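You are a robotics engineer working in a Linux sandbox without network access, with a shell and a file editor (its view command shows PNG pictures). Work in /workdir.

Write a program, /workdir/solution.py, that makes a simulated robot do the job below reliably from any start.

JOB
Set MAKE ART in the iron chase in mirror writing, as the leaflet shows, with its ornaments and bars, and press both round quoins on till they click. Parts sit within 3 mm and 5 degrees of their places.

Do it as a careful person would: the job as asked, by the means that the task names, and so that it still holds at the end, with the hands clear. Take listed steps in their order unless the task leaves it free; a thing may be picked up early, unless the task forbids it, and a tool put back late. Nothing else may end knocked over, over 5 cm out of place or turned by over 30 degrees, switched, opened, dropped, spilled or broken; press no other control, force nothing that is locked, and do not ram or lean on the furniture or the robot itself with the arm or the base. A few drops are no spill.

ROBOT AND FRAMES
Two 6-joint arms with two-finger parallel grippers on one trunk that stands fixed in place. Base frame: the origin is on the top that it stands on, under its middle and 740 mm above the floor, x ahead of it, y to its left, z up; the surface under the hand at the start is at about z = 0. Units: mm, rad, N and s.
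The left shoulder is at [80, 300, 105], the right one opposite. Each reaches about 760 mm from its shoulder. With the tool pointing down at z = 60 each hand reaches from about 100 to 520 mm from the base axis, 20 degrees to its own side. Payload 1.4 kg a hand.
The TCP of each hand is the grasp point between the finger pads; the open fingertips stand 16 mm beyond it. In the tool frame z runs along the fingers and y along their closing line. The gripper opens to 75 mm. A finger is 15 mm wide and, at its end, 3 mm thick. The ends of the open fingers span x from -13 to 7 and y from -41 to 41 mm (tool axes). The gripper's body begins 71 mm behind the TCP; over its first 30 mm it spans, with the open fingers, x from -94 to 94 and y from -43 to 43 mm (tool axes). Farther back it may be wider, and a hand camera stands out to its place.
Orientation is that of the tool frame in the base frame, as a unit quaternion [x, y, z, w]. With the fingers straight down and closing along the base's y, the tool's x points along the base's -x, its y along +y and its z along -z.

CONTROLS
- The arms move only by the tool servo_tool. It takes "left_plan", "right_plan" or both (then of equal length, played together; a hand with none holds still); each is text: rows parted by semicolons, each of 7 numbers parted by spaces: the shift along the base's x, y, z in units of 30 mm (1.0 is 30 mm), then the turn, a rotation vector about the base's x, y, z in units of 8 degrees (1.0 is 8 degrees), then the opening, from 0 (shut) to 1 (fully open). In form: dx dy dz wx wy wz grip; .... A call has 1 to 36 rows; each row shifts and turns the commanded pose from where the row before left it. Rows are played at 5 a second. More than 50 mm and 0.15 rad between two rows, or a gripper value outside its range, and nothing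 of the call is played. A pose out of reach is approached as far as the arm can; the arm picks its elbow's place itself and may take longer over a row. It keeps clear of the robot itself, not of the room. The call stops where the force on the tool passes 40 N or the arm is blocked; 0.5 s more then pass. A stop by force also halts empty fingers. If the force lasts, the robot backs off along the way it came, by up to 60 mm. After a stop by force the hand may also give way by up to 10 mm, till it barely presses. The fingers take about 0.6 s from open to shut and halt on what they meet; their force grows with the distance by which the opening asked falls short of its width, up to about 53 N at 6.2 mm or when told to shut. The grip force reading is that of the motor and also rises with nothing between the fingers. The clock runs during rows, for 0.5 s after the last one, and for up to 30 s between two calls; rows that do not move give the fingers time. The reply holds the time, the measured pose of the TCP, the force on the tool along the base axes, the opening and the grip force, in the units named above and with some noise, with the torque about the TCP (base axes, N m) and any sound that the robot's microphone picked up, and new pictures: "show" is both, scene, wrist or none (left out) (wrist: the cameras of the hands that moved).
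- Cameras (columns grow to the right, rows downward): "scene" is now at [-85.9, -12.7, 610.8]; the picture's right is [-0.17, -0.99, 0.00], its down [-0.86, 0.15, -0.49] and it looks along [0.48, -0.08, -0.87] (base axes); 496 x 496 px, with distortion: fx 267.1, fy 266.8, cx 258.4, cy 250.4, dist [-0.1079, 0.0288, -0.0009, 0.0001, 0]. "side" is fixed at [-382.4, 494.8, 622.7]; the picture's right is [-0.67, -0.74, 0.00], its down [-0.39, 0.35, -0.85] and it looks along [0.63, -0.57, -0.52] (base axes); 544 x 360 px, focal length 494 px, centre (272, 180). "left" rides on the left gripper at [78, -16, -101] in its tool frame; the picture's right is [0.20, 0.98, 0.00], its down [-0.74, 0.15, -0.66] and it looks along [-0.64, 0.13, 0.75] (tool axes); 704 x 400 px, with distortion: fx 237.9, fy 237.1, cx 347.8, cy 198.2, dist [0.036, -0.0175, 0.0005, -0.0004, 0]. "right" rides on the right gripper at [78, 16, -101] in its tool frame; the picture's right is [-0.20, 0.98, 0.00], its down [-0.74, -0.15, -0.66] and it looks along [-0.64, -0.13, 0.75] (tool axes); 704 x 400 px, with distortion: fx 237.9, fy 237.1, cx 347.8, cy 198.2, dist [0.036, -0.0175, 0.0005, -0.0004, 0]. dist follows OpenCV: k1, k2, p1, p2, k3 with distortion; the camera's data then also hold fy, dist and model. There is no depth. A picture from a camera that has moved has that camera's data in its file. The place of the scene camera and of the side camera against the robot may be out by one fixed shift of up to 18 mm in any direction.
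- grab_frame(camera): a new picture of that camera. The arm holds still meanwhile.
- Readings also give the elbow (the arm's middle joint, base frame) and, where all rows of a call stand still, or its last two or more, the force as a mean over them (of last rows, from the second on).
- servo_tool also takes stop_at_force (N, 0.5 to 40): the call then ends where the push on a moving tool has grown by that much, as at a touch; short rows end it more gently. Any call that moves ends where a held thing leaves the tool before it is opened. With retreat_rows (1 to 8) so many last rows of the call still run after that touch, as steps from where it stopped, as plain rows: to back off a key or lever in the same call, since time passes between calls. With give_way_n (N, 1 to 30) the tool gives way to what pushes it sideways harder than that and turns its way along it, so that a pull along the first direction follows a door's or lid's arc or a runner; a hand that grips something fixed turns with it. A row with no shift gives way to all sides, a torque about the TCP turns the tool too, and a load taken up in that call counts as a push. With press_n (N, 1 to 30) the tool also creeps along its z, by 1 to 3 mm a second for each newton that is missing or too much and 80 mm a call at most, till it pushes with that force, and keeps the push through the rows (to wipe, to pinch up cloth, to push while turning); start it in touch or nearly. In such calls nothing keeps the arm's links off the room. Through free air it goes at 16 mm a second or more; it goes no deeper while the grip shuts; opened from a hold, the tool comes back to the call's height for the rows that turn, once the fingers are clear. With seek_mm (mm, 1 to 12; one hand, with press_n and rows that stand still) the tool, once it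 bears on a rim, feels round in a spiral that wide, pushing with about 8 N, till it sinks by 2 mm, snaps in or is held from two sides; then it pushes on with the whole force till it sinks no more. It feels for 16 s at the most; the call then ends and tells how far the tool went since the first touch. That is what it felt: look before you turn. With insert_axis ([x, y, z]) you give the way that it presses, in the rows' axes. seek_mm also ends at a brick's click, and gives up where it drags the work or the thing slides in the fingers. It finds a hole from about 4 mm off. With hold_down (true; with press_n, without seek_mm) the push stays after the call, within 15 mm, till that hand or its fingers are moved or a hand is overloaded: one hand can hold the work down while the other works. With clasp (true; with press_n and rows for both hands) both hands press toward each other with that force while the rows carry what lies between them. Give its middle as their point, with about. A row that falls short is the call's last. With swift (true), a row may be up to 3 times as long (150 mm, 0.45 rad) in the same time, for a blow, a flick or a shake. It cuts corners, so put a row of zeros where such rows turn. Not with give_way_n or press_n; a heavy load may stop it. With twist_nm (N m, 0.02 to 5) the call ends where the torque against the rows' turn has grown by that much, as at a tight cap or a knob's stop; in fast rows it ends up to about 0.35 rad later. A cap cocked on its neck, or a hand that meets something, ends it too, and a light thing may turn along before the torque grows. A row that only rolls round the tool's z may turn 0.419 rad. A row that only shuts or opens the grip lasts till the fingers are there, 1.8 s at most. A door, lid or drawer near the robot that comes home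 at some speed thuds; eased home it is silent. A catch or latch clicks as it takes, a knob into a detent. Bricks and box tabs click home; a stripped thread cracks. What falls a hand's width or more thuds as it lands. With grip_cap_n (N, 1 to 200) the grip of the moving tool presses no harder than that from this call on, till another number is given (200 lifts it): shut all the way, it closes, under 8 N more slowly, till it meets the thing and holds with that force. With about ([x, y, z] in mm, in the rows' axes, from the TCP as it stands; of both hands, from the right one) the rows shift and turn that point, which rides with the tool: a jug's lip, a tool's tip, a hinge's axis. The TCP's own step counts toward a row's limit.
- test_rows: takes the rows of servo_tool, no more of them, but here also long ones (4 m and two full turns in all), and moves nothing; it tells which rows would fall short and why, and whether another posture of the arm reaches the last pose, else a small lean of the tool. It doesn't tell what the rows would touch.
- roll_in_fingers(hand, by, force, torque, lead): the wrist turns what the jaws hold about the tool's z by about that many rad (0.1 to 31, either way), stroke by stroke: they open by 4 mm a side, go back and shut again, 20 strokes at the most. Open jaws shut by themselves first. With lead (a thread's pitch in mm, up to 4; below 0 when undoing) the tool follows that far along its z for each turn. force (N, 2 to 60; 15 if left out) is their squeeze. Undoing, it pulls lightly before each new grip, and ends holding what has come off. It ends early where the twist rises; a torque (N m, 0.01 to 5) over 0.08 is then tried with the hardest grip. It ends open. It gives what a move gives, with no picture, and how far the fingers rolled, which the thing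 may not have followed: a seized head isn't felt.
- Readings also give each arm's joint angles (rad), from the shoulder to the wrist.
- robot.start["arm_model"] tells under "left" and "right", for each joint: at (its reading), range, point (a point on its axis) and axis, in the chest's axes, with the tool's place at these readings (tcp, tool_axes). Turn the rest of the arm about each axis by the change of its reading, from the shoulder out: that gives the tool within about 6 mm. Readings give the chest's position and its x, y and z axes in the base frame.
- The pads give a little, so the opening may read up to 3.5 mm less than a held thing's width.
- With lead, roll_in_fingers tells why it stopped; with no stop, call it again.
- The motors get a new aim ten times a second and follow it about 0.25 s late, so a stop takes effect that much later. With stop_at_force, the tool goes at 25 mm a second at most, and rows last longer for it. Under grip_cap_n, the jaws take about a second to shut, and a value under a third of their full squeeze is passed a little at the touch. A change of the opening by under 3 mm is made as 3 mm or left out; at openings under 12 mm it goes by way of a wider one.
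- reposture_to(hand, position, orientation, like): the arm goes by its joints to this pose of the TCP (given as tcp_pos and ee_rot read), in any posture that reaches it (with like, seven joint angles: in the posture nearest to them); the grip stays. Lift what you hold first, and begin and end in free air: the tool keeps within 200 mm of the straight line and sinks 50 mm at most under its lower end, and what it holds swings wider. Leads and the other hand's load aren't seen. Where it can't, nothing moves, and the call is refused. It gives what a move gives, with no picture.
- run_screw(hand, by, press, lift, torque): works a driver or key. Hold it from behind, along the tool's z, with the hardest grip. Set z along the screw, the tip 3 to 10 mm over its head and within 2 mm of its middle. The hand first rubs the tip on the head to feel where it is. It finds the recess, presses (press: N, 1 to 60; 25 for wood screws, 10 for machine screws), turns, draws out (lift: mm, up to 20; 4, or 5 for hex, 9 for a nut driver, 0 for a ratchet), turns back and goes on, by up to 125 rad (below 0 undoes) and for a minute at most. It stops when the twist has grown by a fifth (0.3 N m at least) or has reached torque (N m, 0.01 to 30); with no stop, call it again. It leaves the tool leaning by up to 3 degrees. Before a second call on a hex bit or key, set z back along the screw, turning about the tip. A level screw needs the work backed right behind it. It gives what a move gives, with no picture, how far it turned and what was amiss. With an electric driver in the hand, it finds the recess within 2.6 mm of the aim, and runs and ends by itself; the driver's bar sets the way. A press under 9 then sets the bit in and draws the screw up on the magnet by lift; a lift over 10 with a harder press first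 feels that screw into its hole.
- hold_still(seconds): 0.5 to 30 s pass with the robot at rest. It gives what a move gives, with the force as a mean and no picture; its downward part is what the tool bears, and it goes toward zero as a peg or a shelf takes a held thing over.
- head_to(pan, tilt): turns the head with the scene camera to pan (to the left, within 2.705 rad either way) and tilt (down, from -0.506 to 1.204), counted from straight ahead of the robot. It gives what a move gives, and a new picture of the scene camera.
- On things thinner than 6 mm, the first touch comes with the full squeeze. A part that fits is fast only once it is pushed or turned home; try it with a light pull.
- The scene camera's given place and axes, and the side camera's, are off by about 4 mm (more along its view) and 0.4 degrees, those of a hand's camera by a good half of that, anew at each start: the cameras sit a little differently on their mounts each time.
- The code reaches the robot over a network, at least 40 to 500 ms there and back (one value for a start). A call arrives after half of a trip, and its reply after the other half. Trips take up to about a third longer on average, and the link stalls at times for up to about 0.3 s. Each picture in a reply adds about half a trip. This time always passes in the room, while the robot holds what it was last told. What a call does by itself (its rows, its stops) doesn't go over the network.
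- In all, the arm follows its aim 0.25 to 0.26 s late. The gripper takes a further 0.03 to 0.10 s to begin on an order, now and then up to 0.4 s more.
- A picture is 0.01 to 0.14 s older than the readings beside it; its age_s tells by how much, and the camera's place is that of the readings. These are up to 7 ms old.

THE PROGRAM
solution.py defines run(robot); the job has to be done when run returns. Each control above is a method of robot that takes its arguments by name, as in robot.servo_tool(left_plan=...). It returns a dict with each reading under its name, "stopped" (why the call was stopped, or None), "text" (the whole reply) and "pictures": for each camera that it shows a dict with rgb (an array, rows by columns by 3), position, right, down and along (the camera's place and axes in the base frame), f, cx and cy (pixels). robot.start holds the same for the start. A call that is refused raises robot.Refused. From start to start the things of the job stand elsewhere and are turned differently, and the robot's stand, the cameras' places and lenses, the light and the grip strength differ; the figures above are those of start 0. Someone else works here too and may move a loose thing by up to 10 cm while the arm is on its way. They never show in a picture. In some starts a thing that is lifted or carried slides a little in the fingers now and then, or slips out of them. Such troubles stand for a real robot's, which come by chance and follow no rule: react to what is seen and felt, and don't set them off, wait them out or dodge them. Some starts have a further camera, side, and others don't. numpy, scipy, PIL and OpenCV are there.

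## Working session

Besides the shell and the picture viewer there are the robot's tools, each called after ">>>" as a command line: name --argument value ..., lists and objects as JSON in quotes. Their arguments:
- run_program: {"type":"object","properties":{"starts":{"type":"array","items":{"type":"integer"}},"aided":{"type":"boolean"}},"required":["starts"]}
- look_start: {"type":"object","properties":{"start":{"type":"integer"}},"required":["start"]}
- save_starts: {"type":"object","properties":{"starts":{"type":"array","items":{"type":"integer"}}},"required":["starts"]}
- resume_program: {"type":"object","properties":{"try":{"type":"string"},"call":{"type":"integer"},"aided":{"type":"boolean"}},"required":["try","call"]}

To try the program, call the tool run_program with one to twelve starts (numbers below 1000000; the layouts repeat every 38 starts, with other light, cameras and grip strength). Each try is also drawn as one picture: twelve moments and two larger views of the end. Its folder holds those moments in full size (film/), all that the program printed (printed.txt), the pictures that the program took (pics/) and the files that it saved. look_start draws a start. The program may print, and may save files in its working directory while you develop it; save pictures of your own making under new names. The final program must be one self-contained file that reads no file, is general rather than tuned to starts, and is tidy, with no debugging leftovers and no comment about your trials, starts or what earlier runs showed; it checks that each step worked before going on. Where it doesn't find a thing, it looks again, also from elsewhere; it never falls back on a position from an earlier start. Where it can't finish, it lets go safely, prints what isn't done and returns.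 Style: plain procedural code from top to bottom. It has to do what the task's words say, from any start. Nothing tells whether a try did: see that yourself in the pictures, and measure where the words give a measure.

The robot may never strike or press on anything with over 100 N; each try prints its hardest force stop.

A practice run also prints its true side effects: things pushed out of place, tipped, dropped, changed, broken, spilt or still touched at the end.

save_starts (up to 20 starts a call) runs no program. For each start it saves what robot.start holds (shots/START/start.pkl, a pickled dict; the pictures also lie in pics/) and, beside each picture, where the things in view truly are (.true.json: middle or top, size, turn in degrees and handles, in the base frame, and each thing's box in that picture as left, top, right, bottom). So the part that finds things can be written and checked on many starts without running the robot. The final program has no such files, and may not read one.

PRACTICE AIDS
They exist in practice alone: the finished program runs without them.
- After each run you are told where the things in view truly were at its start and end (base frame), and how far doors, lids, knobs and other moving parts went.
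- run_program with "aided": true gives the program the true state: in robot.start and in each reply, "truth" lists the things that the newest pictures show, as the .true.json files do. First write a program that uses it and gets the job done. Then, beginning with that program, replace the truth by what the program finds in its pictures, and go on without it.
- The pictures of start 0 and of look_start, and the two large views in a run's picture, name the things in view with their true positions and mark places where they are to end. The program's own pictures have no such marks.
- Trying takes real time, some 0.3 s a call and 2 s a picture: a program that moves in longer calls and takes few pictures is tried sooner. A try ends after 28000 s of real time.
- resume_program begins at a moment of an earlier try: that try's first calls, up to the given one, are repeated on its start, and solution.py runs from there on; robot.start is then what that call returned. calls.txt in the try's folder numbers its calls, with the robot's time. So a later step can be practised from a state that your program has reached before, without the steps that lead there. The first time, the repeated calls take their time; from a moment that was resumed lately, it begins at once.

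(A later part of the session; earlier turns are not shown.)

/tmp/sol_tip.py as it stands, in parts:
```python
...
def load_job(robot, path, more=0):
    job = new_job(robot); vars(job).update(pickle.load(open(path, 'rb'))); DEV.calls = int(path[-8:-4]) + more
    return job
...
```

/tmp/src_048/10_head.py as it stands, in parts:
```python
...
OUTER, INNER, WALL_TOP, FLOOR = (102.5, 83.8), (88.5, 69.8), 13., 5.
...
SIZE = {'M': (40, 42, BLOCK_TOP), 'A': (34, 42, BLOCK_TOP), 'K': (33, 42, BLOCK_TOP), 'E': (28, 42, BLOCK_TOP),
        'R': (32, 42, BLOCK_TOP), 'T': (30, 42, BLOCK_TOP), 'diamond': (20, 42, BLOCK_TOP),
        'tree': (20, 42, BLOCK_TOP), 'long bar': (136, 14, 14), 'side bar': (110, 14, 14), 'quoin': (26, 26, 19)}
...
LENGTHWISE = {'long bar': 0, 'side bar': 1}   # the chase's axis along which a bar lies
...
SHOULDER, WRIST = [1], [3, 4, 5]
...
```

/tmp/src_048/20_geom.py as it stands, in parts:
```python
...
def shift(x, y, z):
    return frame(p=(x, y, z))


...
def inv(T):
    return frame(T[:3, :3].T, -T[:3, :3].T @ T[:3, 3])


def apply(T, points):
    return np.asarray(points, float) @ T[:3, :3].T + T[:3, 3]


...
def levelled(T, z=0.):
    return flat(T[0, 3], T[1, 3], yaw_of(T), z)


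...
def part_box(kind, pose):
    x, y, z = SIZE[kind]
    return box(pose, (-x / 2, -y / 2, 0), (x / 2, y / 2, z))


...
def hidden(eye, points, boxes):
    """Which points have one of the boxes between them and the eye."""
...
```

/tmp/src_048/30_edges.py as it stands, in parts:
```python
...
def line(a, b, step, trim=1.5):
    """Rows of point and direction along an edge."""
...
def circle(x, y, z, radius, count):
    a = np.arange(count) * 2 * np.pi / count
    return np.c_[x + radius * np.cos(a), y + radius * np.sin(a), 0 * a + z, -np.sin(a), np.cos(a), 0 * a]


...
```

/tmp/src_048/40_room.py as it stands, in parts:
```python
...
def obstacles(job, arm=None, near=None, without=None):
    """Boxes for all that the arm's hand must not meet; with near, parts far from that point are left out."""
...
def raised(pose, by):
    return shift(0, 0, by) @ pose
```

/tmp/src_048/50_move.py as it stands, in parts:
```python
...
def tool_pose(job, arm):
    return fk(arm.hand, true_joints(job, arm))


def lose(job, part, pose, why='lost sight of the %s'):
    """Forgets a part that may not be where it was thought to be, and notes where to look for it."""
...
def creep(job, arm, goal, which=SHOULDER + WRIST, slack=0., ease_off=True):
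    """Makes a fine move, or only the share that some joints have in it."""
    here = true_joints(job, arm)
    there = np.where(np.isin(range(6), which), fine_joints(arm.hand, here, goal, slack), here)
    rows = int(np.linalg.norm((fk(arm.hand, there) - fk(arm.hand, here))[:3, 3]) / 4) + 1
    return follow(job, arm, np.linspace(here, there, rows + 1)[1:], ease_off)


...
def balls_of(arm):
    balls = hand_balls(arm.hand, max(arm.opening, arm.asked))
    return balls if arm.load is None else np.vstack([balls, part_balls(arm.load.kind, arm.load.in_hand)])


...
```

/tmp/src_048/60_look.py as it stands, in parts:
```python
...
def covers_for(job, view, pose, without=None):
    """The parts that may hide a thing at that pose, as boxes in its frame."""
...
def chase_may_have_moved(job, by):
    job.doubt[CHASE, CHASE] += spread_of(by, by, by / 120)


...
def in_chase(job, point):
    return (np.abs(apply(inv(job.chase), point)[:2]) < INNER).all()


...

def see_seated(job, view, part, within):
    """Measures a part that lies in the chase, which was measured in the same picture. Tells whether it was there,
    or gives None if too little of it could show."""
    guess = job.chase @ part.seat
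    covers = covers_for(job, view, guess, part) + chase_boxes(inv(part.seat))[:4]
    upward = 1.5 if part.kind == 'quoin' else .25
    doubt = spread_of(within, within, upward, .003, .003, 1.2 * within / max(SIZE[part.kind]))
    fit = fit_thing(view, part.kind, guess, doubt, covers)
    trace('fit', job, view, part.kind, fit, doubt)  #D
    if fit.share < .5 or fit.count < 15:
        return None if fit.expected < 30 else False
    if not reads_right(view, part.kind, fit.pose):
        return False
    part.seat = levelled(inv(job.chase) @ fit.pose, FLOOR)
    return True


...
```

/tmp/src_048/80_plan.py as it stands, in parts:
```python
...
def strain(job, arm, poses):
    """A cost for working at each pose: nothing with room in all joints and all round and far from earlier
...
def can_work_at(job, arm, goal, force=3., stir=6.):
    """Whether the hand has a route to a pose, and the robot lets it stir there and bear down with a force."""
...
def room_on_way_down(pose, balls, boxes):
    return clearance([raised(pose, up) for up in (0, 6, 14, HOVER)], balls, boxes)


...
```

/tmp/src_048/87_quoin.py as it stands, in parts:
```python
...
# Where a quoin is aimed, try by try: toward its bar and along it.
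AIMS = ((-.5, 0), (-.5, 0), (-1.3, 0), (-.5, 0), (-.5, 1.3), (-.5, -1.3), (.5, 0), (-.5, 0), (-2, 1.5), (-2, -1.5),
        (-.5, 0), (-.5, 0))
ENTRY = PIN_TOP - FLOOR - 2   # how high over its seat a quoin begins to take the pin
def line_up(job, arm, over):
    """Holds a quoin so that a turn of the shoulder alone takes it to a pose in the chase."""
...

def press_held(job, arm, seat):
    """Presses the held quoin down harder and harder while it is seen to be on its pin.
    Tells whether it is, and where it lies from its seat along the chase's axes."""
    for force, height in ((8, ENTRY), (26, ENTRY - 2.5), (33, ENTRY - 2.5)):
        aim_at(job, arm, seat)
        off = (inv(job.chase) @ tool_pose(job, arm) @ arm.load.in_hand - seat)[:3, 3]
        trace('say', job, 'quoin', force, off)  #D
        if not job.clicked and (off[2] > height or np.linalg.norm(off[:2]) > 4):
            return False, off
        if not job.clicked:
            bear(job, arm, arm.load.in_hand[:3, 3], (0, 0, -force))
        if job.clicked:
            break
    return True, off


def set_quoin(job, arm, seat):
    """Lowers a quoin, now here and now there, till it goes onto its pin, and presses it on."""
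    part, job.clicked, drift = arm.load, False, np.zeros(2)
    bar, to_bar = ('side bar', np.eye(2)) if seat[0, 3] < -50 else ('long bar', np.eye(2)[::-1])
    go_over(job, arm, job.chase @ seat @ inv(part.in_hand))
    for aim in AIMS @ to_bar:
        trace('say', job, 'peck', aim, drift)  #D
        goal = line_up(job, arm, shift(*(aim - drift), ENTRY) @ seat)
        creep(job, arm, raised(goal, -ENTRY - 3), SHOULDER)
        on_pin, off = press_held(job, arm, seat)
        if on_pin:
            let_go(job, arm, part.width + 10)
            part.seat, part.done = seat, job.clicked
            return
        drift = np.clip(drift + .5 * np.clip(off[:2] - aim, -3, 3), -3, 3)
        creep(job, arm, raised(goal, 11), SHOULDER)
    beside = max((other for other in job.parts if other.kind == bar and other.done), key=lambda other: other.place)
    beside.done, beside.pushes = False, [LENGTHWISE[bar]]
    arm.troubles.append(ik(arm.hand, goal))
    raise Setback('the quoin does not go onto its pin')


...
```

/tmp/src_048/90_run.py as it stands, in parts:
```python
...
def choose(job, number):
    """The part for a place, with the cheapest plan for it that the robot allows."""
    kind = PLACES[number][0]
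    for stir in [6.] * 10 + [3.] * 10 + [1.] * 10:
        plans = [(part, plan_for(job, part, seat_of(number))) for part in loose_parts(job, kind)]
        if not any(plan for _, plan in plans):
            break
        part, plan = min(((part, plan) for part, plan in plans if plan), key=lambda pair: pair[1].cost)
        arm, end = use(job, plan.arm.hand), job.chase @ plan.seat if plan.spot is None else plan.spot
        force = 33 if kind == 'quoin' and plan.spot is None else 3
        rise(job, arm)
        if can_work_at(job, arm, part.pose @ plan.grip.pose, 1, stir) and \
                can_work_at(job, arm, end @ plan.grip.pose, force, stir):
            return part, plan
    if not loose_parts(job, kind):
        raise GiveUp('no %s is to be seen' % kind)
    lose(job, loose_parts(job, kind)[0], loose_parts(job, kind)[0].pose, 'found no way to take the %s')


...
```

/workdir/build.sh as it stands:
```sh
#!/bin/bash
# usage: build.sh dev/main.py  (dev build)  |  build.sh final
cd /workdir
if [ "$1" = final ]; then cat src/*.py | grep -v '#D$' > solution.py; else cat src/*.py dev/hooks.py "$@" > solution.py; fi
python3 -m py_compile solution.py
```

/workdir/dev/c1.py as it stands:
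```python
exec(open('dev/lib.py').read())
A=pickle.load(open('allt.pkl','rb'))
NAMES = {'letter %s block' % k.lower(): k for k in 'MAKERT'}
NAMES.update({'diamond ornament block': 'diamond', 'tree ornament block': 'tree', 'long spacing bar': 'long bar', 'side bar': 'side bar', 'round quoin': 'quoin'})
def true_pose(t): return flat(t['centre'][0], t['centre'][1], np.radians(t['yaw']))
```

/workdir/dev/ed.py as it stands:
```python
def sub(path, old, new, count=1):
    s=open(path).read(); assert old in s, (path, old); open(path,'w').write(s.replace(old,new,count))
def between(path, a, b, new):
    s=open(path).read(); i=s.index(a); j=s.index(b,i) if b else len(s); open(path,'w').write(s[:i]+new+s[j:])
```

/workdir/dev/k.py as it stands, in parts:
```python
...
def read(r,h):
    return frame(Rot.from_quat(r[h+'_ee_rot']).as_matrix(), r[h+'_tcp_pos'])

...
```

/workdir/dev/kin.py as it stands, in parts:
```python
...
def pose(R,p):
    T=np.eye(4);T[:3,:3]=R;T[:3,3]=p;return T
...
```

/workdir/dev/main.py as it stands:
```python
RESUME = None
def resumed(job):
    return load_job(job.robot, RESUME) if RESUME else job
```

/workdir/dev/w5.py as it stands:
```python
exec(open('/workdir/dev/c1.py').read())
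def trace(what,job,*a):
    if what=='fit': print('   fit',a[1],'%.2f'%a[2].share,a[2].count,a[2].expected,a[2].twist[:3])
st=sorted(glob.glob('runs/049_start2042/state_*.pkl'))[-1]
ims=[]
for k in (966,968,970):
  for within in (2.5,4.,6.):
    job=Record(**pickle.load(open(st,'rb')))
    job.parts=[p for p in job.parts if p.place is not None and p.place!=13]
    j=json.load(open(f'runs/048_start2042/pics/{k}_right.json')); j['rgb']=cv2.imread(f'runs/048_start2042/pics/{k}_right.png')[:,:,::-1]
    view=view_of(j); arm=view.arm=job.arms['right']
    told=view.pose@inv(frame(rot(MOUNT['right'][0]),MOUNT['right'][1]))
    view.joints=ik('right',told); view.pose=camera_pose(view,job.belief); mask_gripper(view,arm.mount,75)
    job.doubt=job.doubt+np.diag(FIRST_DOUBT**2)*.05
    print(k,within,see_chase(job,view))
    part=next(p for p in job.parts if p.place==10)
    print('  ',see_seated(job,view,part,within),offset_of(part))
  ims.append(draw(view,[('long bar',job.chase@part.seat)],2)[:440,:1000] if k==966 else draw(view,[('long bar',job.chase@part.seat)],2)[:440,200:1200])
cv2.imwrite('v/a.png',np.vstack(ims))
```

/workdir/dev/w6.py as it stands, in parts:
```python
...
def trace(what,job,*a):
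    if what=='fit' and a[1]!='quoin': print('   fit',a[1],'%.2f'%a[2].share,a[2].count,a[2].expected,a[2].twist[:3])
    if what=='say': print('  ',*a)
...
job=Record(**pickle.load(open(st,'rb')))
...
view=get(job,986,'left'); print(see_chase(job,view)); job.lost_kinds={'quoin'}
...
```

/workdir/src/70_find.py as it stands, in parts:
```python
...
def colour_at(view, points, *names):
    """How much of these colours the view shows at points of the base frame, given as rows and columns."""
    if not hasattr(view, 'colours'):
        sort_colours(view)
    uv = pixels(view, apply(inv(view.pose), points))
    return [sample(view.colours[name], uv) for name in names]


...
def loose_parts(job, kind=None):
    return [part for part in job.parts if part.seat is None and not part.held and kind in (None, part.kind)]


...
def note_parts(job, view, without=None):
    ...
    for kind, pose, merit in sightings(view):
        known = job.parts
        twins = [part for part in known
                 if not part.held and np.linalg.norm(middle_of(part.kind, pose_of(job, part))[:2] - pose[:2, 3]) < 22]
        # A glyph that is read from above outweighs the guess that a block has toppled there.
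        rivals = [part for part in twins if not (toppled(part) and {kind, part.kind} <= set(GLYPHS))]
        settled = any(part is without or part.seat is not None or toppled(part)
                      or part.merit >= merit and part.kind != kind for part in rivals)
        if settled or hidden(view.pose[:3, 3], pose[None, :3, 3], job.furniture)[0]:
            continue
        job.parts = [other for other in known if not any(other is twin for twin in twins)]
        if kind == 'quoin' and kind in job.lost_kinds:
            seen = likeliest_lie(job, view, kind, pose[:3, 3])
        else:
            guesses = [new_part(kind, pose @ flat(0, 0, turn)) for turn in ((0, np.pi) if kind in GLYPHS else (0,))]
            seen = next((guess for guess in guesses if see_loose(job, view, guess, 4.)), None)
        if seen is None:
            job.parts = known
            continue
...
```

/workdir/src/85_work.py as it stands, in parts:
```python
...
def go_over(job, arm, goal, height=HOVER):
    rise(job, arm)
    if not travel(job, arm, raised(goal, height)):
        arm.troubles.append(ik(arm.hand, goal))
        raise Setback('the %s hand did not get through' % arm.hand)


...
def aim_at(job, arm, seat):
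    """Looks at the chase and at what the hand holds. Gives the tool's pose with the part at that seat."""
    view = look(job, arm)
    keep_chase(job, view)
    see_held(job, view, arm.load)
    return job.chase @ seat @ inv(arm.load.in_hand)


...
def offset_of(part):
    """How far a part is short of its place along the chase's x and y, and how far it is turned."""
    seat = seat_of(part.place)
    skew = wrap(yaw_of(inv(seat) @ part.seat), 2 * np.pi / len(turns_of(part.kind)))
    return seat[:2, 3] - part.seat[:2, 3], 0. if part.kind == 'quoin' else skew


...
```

```bash
cd /workdir && cat > /tmp/e1.py <<'EOF'
exec(open('/workdir/dev/ed.py').read())
Q='/workdir/src/87_quoin.py'
between(Q,"AIMS = (","ENTRY =","""AIMS = ((0, 0), (0, 0), (-.9, 0), (.9, 0), (0, 1.3), (0, -1.3), (0, 0), (-1.6, 0), (1.4, 0), (-1, 1.8), (-1, -1.8),
        (0, 0))
""")
sub(Q,'''def press_held(job, arm, seat):''','''def sight_error(job, arm, spot):
    """How far off the camera sees the held quoin, along the chase's axes. It judges the quoin's direction better than
    its distance, so the quoin is rested lightly on a spot of the wall, where its true height is known."""
    part = arm.load
    goal = job.chase @ spot @ inv(part.in_hand)
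    room = room_on_way_down(goal, balls_of(arm), obstacles(job, arm, goal[:3, 3]))
    if room < -1 or strain(job, arm, [goal])[0] == np.inf or not can_work_at(job, arm, goal):
        return np.zeros(3)
    go_over(job, arm, goal)
    goal = line_up(job, arm, spot)
    creep(job, arm, raised(goal, -7), SHOULDER)
    aim_at(job, arm, spot)
    hand = inv(job.chase) @ tool_pose(job, arm)
    height = apply(hand @ part.in_hand, circle(0, 0, 0, 8, 16)[:, :3])[:, 2].min() - WALL_TOP
    ray = hand[:3, :3] @ (arm.mount - part.in_hand)[:3, 3]
    trace('say', job, 'gauge', height, (hand @ part.in_hand - spot)[:3, 3], ray * height / ray[2])  #D
    return ray / ray[2] * np.clip(height, -3.5, 2)


def press_held(job, arm, seat):''')
between(Q,"    go_over(job, arm, job.chase @ seat @ inv(part.in_hand))\n    for aim","        if on_pin:","""    seems = shift(*sight_error(job, arm, shift(*(-20 * to_bar[0]), WALL_TOP - FLOOR) @ seat)) @ seat
    go_over(job, arm, job.chase @ seat @ inv(part.in_hand))
    for aim in AIMS @ to_bar:
        trace('say', job, 'peck', aim, drift)  #D
        goal = line_up(job, arm, shift(*(aim - drift), ENTRY) @ seems)
        creep(job, arm, raised(goal, -ENTRY - 3), SHOULDER)
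        on_pin, off = press_held(job, arm, seems)
""")
sub(Q,"""        drift = np.clip(drift + .5 * np.clip(off[:2] - aim, -3, 3), -3, 3)
""","""        if np.linalg.norm(off[:2] - aim) < 3.5:
            drift = np.clip(drift + .5 * (off[:2] - aim), -2, 2)
""")
L='/workdir/src/60_look.py'
sub(L,'''def see_seated(job, view, part, within):''','''def lies_beside(view, kind, pose, covers):
    """How far a bar truly lies to the side of a pose whose edge was fitted to the wrong side of it, or else 0."""
    eye, (length, width, top) = apply(inv(pose), view.pose[:3, 3]), SIZE[kind]
    for side in (-width, width):
        strip = line((-.4 * length, side, top), (.4 * length, side, top), 3)[:, :3]
        floor = eye + (strip - eye) * eye[2] / (eye[2] - top)
        colour, seen = colour_at(view, apply(pose, strip)[None], kind, 'seen')
        shown = (seen[0] > .99) & ~hidden(eye, floor, covers + [part_box(kind, np.eye(4))])
        if shown.sum() > 7 and colour[0, shown].mean() > .6:
            return side
    return 0


def see_seated(job, view, part, within):''')
sub(L,'''    part.seat = levelled(inv(job.chase) @ fit.pose, FLOOR)
    return True
''','''    aside = part.kind in LENGTHWISE and lies_beside(view, part.kind, fit.pose, covers_for(job, view, fit.pose, part))
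    if aside: trace('say', job, 'BESIDE', part.kind, aside)  #D
    part.seat = levelled(inv(job.chase) @ fit.pose @ shift(0, aside, 0), FLOOR)
    return not aside
''')
EOF
python3 /tmp/e1.py && python3 dev/w6.py 2>&1 | head -24; sed -i 's/if what==.fit.: print/if what=="say": print(a)\n    if what=="fit": print/' dev/w5.py; python3 dev/w5.py
```

```text
   fit chase 1.00 211 211 [-2.33 -1.88  0.52]
966 True
   OVERHANG long bar 11 0.9347826086956522
   fit long bar 1.00 42 42 [-1.26  2.05  0.01]
   BESIDE long bar -14
False (array([-9.41, 11.95]), np.float64(-0.023575530190337535))
   fit chase 0.91 162 179 [ 0.1   1.55 -0.46]
968 True
   OVERHANG long bar -12 0.76
   fit long bar 0.76 129 169 [-0.99  0.98  0.02]
True (array([ 2.9 , 10.68]), np.float64(-0.02667187294201878))
   fit chase 0.92 233 254 [ 1.39 -1.02  0.69]
970 True
   fit long bar 0.80 142 178 [ 0.44 -1.16  0.  ]
True (array([ 2.5 , 11.85]), np.float64(-0.03147357652283955))
   fit chase 1.00 215 216 [-0.01 -0.86  0.1 ]
973 True
   fit long bar 0.98 144 147 [-1.36  0.38  0.04]
True (array([ 3.84, 11.43]), np.float64(-0.0265817750377213))
   fit chase 0.94 265 283 [-0.45 -0.5  -1.77]
True
   bore 0.046763897
   lie quoin (3.141592653589793, 0, 0) 0.76427 0
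   lie quoin (1.5707963267948966, 0, 0) 0.8450928 0
   fit chase 1.00 211 211 [-2.33 -1.88  0.52]
966 2.5 True
('OVERHANG', 'long bar', np.int64(11), np.float64(0.9347826086956522))
   fit long bar 1.00 42 42 [-1.26  2.05  0.01]
('BESIDE', 'long bar', -14)
   False (array([-9.41, 11.95]), np.float64(-0.023575530190337535))
   fit chase 1.00 211 211 [-2.33 -1.88  0.52]
966 4.0 True
('OVERHANG', 'long bar', np.int64(12), np.float64(0.9347826086956522))
   fit long bar 1.00 42 42 [-2.31  2.05  0.01]
('BESIDE', 'long bar', -14)
   False (array([-9.36, 11.95]), np.float64(-0.024004706504407558))
   fit chase 1.00 211 211 [-2.33 -1.88  0.52]
966 6.0 True
('OVERHANG', 'long bar', np.int64(11), np.float64(0.9347826086956522))
   fit long bar 1.00 42 42 [-1.38  2.05  0.  ]
('BESIDE', 'long bar', -14)
   False (array([-9.28, 11.95]), np.float64(-0.02412612022689431))
   fit chase 0.90 159 177 [-1.78  0.19  0.54]
968 2.5 True
   fit long bar 0.54 63 116 [0.23 2.58 0.  ]
('BESIDE', 'long bar', -14)
   False (array([ 0.14, 11.41]), np.float64(-0.026878685796503987))
   fit chase 0.90 159 177 [-1.78  0.19  0.54]
968 4.0 True
   fit long bar 0.59 66 111 [-0.74  2.63  0.  ]
('BESIDE', 'long bar', -14)
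   False (array([ 1.13, 11.36]), np.float64(-0.027724850313241012))
   fit chase 0.90 159 177 [-1.78  0.19  0.54]
968 6.0 True
   fit long bar 0.79 133 169 [ -2.58 -10.9    0.04]
   True (array([ 2.58, 10.9 ]), np.float64(-0.028490421124066634))
   fit chase 0.94 233 249 [-0.68 -1.71  0.61]
970 2.5 True
('OVERHANG', 'long bar', np.int64(30), np.float64(0.9682539682539683))
   fit long bar 0.97 61 63 [ 1.07  2.11 -0.01]
('BESIDE', 'long bar', -14)
   False (array([-0.69, 11.88]), np.float64(-0.027378158282568288))
   fit chase 0.94 233 249 [-0.68 -1.71  0.61]
970 4.0 True
('OVERHANG', 'long bar', np.int64(30), np.float64(0.9682539682539683))
   fit long bar 0.97 61 63 [ 1.07  2.13 -0.  ]
('BESIDE', 'long bar', -14)
   False (array([-0.68, 11.87]), np.float64(-0.027980260692944903))
   fit chase 0.94 233 249 [-0.68 -1.71  0.61]
970 6.0 True
('OVERHANG', 'long bar', np.int64(30), np.float64(0.9682539682539683))
   fit long bar 0.97 61 63 [ 1.07  2.13 -0.  ]
('BESIDE', 'long bar', -14)
   False (array([-0.68, 11.86]), np.float64(-0.02818839922676797))
```

```bash
cd /workdir && cat > /tmp/e2.py <<'EOF'
exec(open('/workdir/dev/ed.py').read())
Q='/workdir/src/87_quoin.py'
sub(Q,"""    room = room_on_way_down(goal, balls_of(arm), obstacles(job, arm, goal[:3, 3]))
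    if room < -1 or""","""    room = room_on_way_down(raised(goal, 3), balls_of(arm), obstacles(job, arm, goal[:3, 3]))
    if room < 2 or""")
F='/workdir/src/70_find.py'
sub(F,"""        if settled or hidden(view.pose[:3, 3], pose[None, :3, 3], job.furniture)[0]:
            continue
""","""        unlikely = in_chase(job, pose[:3, 3]) and kind not in job.lost_kinds
        if settled or unlikely or hidden(view.pose[:3, 3], pose[None, :3, 3], job.furniture)[0]:
            continue
""")
R='/workdir/src/90_run.py'
sub(R,"""    lose(job, loose_parts(job, kind)[0],""","""    for part in job.parts:   # one that was left short of its place may be in the way
        part.done = part.done and np.abs(offset_of(part)[0]).max() < 1.5
    lose(job, loose_parts(job, kind)[0],""")
EOF
python3 /tmp/e2.py; cat runs/048_start2042/pics/964_right.json | head -c 900; echo; awk '$1>=880 && $1<=925' runs/048_start2042/calls.txt | awk '{printf "%s:%s:%s ", $1,$2,substr($4,1,2)}'; grep -n "offset_of\|\.done" src/*.py | cut -c1-170
```

```text
{"position": [216.9, 6.4, 195.6], "right": [-0.8286, 0.5581, 0.0459], "down": [0.2844, 0.3488, 0.893], "along": [0.4823, 0.753, -0.4477], "f": 237.9, "cx": 347.8, "cy": 198.2, "fy": 237.1, "dist": [0.036, -0.0175, 0.0005, -0.0004, 0], "model": "radial", "age_s": 0.029}
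880:1403.7:se 881:1404.9:se 882:1405.6:se 883:1407.1:se 884:1408.5:se 885:1409.9:se 886:1411.0:se 887:1411.8:se 888:1413.3:se 889:1415.6:se 890:1416.4:se 891:1418.1:se 892:1420.0:se 893:1422.6:se 894:1423.3:se 895:1425.2:se 896:1427.1:se 897:1428.7:se 898:1430.8:se 899:1432.4:se 900:1434.8:se 901:1435.6:se 902:1439.0:se 903:1439.8:se 904:1443.7:se 905:1444.5:se 906:1448.2:se 907:1448.9:se 908:1456.7:se 909:1459.0:se 910:1459.8:se 911:1460.1:te 912:1460.2:te 913:1466.9:se 914:1468.4:he 915:1470.5:he 916:1472.0:he 917:1472.3:te 918:1472.3:te 919:1476.1:se 920:1476.8:se 921:1482.7:se 922:1484.5:se 923:1485.2:se 924:1491.0:se 925:1492.8:se src/85_work.py:181:def offset_of(part):
src/85_work.py:193:        gaps, skew = offset_of(part)
src/85_work.py:204:    part.seat, part.done = seat_of(part.place) if play.max() < 2.2 else part.seat, True
src/87_quoin.py:73:            part.seat, part.done = seat, job.clicked
src/87_quoin.py:78:    beside = max((other for other in job.parts if other.kind == bar and other.done), key=lambda other: other.place)
src/87_quoin.py:79:    beside.done, beside.pushes = False, [LENGTHWISE[bar]]
src/87_quoin.py:87:    if np.linalg.norm(offset_of(part)[0]) > 4:
src/87_quoin.py:109:    part.done = job.clicked
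src/87_quoin.py:110:    if not part.done:
src/90_run.py:44:        part.done = part.done and np.abs(offset_of(part)[0]).max() < 1.5
src/90_run.py:83:    arm, seated = job.arms[job.hand], [part for part in job.parts if part.done and part.kind != 'quoin']
src/90_run.py:93:                    offsets[part.place].append(np.hstack(offset_of(part)) if there else np.full(3, np.inf))
src/90_run.py:99:            part.done = np.hypot(x, y) < 2.7 and skew < .08
src/90_run.py:103:    filled = [part.place for part in job.parts if part.done]
```

```bash
cd /workdir && cat > dev/x9.py <<'EOF'
def resumed(job):
    if job.robot.start['t'] < 100: return job
    fresh = job.arms
    job = load_job(job.robot, '/workdir/runs/049_start2042/state_0966.pkl')
    for hand, arm in job.arms.items():
        arm.q, arm.aim, arm.opening, arm.asked, arm.parked, arm.troubles = fresh[hand].q, fresh[hand].aim, fresh[hand].opening, 75., False, []
    job.parts = [p for p in job.parts if p.place is not None]
    bar = next(p for p in job.parts if p.place == 10)
    bar.done, bar.pushes = False, [0]
    job.lost_kinds, job.hand = {'quoin'}, 'right'
    chase_may_have_moved(job, 5.)
    return job
EOF
./build.sh dev/main.py dev/x9.py && awk 'length>120' src/*.py | grep -v '#D$'; python3 dev/fake.py full 0 2>&1 | tail -5
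```

```text
0 rest 0.6 rest -0.6 least (np.float64(118.6), 2, 'right') cal 5 cal 5 M:r2 A:r1 K:l1 E:l0 long:r0 diam:l2 A:l2 R:r10> R:r0 T:l1 tree:l0 long:r2 side:r1 quoi:r0 quoi:r0 least (np.float64(26.4), 66, 'left') calls 403 tests 137 51s
```

>>> resume_program --try "048_start2042" --call 901 --aided true

```text
start 2042: the program ran to its end; ended at 1609 s after 95 calls; force stops 0; side effects: none; picture: runs/050_start2042/film.png
truly, at the start (base frame, mm): iron chase middle [346.0, 14.0, 8.0], turned -175.0 degrees; letter m block middle [489.0, 280.0, 12.0], turned 74.0 degrees; letter a block middle [147.0, 292.0, 12.0], turned 124.0 degrees; letter k block middle [335.0, -123.0, 12.0], turned -143.0 degrees; letter e block middle [396.0, 205.0, 12.0], turned -20.0 degrees; diamond ornament block middle [79.0, 29.0, 12.0], turned -7.0 degrees; letter a block middle [293.0, 259.0, 12.0], turned -15.0 degrees; letter r block middle [184.0, 96.0, 12.0], turned -7.0 degrees; letter t block middle [342.0, 405.0, 12.0], turned -1.0 degrees; tree ornament block middle [294.0, 184.0, 12.0], turned 0.0 degrees; long spacing bar middle [167.0, -161.0, 7.0], turned -96.0 degrees; long spacing bar middle [408.0, -402.0, 7.0], turned 3.0 degrees; side bar middle [509.0, -247.0, 7.0], turned 147.0 degrees; round quoin middle [419.0, -207.0, 10.0], turned -177.0 degrees; round quoin middle [490.0, -33.0, 10.0], turned 126.0 degrees; ink tin middle [699.0, 320.0, 28.0], turned 0.0 degrees
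truly, at the end (base frame, mm): iron chase middle [346.0, 14.0, 8.0], turned -175.0 degrees; letter m block middle [282.0, -41.0, 17.0], turned -175.0 degrees; letter a block middle [293.0, 16.0, 17.0], turned -175.0 degrees; letter k block middle [352.0, -35.0, 17.0], turned -175.0 degrees; letter e block middle [383.0, -32.0, 17.0], turned -175.0 degrees; diamond ornament block middle [267.0, 14.0, 17.0], turned 5.0 degrees; letter a block middle [319.0, -38.0, 17.0], turned -175.0 degrees; letter r block middle [326.0, 19.0, 17.0], turned -175.0 degrees; letter t block middle [357.0, 22.0, 17.0], turned -175.0 degrees; tree ornament block middle [382.0, 24.0, 17.0], turned -175.0 degrees; long spacing bar middle [327.0, -9.0, 12.0], turned -175.0 degrees; long spacing bar middle [324.0, 47.0, 12.0], turned 5.0 degrees; side bar middle [403.0, 4.0, 12.0], turned -87.0 degrees; round quoin middle [422.0, 6.0, 15.0], turned 143.0 degrees; round quoin middle [321.0, 69.0, 15.0], turned -20.0 degrees
The form is set and both quoins have clicked.
```

```bash
cd /workdir && grep -v "send\|settle\|travel\| look \| fit \| lie \|bore\|reads" runs/050_start2042/trace.txt | cut -c1-200; python3 dev/w4.py 050_start2042 | cut -c1-170
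```

```text
[966 0s] STATE 10 long bar
[968 1438s] OVERHANG long bar 11 0.93
[968 1438s] BESIDE long bar -14
[970 1443s] gaps long bar [ 2.37 11.27] -1.63
[971 1443s] TEXT test_rows ['every row is in reach']
[972 1443s] TEXT test_rows ['every row is in reach']
[980 1456s] BLOCKED 1.68 5.01
[983 1461s] gaps long bar [ 3.17 10.89] -1.46
[985 1463s] TEXT test_rows ['every row is in reach']
[986 1463s] TEXT test_rows ['every row is in reach']
[988 1470s] TEXT test_rows ['every row is in reach']
[989 1470s] TEXT test_rows ['every row is in reach']
[1001 1493s] gaps long bar [ 3.16 -0.08] -0.11
[1001 1493s] STATE 13 quoin
[1002 1493s] TEXT test_rows ['every row is in reach']
[1003 1493s] TEXT test_rows ['every row is in reach']
[1008 1507s] TEXT test_rows ['every row is in reach']
[1009 1507s] TEXT test_rows ['every row is in reach']
[1011 1511s] PLAN quoin left 0.0 26 46 0.0 None
[1031 1550s] gauge -1.13 [ 0.92 -1.29 -0.93] [-0.13  0.76 -1.13]
[1033 1554s] peck [0. 0.] [0. 0.]
[1043 1567s] quoin 8 [-0.64 -0.19  1.73]
[1045 1572s] quoin 26 [-0.63  0.03  1.71]
[1046 1577s] TEXT servo_tool ['heard: snap']
[1057 1602s] OVERHANG long bar 16 0.0
[1057 1602s] check M 4 [0.08 0.24 0.08]
[1057 1602s] check long bar 3 [0.2  0.2  0.28]
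[1057 1602s] check diamond 3 [0.13 0.36 0.4 ]
[1057 1602s] check K 4 [0.36 0.1  0.19]
[1057 1602s] check long bar 4 [0.64 0.22 0.06]
[1057 1602s] check side bar 4 [1.76 0.75 0.86]
[1057 1602s] check A 4 [0.15 0.11 0.15]
[1057 1602s] check T 4 [0.13 0.23 0.1 ]
[1057 1602s] check E 3 [0.7  0.31 0.32]
[1057 1602s] check A 4 [0.34 0.23 0.17]
[1057 1602s] check tree 4 [0.1  0.23 0.08]
[1057 1602s] check R 4 [0.21 0.24 0.13]
[1057 1602s] STATE end
[1058 1602s] TEXT test_rows ['every row is in reach']
[1059 1602s] TEXT test_rows ['every row is in reach']
[1061 1609s] JUDGE worst 1.52 ['long bar [-1.46  0.41] yaw 0 tilt 90 z [5.0, 19.0]']
050_start2042
 #17 seen [ 0.96 -0.02 31.6 ] true [ 1.52 -1.34 33.5 ] err [-0.56  1.32 -1.9 ] tilt seen 0.5 true 2 eye [ 16.4  -87.82 145.53] sh 0.96 0.88 [(-34.8, 90)]
 #18 seen [ 2.43 -0.91 16.8 ] true [ 3.51 -1.51 18.5 ] err [-1.08  0.6  -1.7 ] tilt seen 0.7 true 4 eye [ 18.38 -90.85 128.53] sh 0.96 0.84 [(-34.8, 90)]
 #19 seen [-1.16  2.09 16.26] true [-0.3   0.83 17.5 ] err [-0.86  1.26 -1.24] tilt seen 1.6 true 5 eye [ 17.59 -88.63 126.8 ] sh 0.96 0.83 [(-34.8, 90)]
 #20 seen [-0.74  0.72  0.6 ] true [-0.39 -0.17  1.5 ] err [-0.35  0.89 -0.9 ] tilt seen 1.0 true 2 eye [ 15.09 -86.41 114.11] sh 0.96 0.81 [(-34.8, 90)]
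 #21 seen [-0.72  0.89  0.58] true [-0.39 -0.17  1.5 ] err [-0.33  1.05 -0.92] tilt seen 0.6 true 2 eye [ 14.92 -86.49 114.01] sh 0.95 0.86 [(-34.8, 90)]
```

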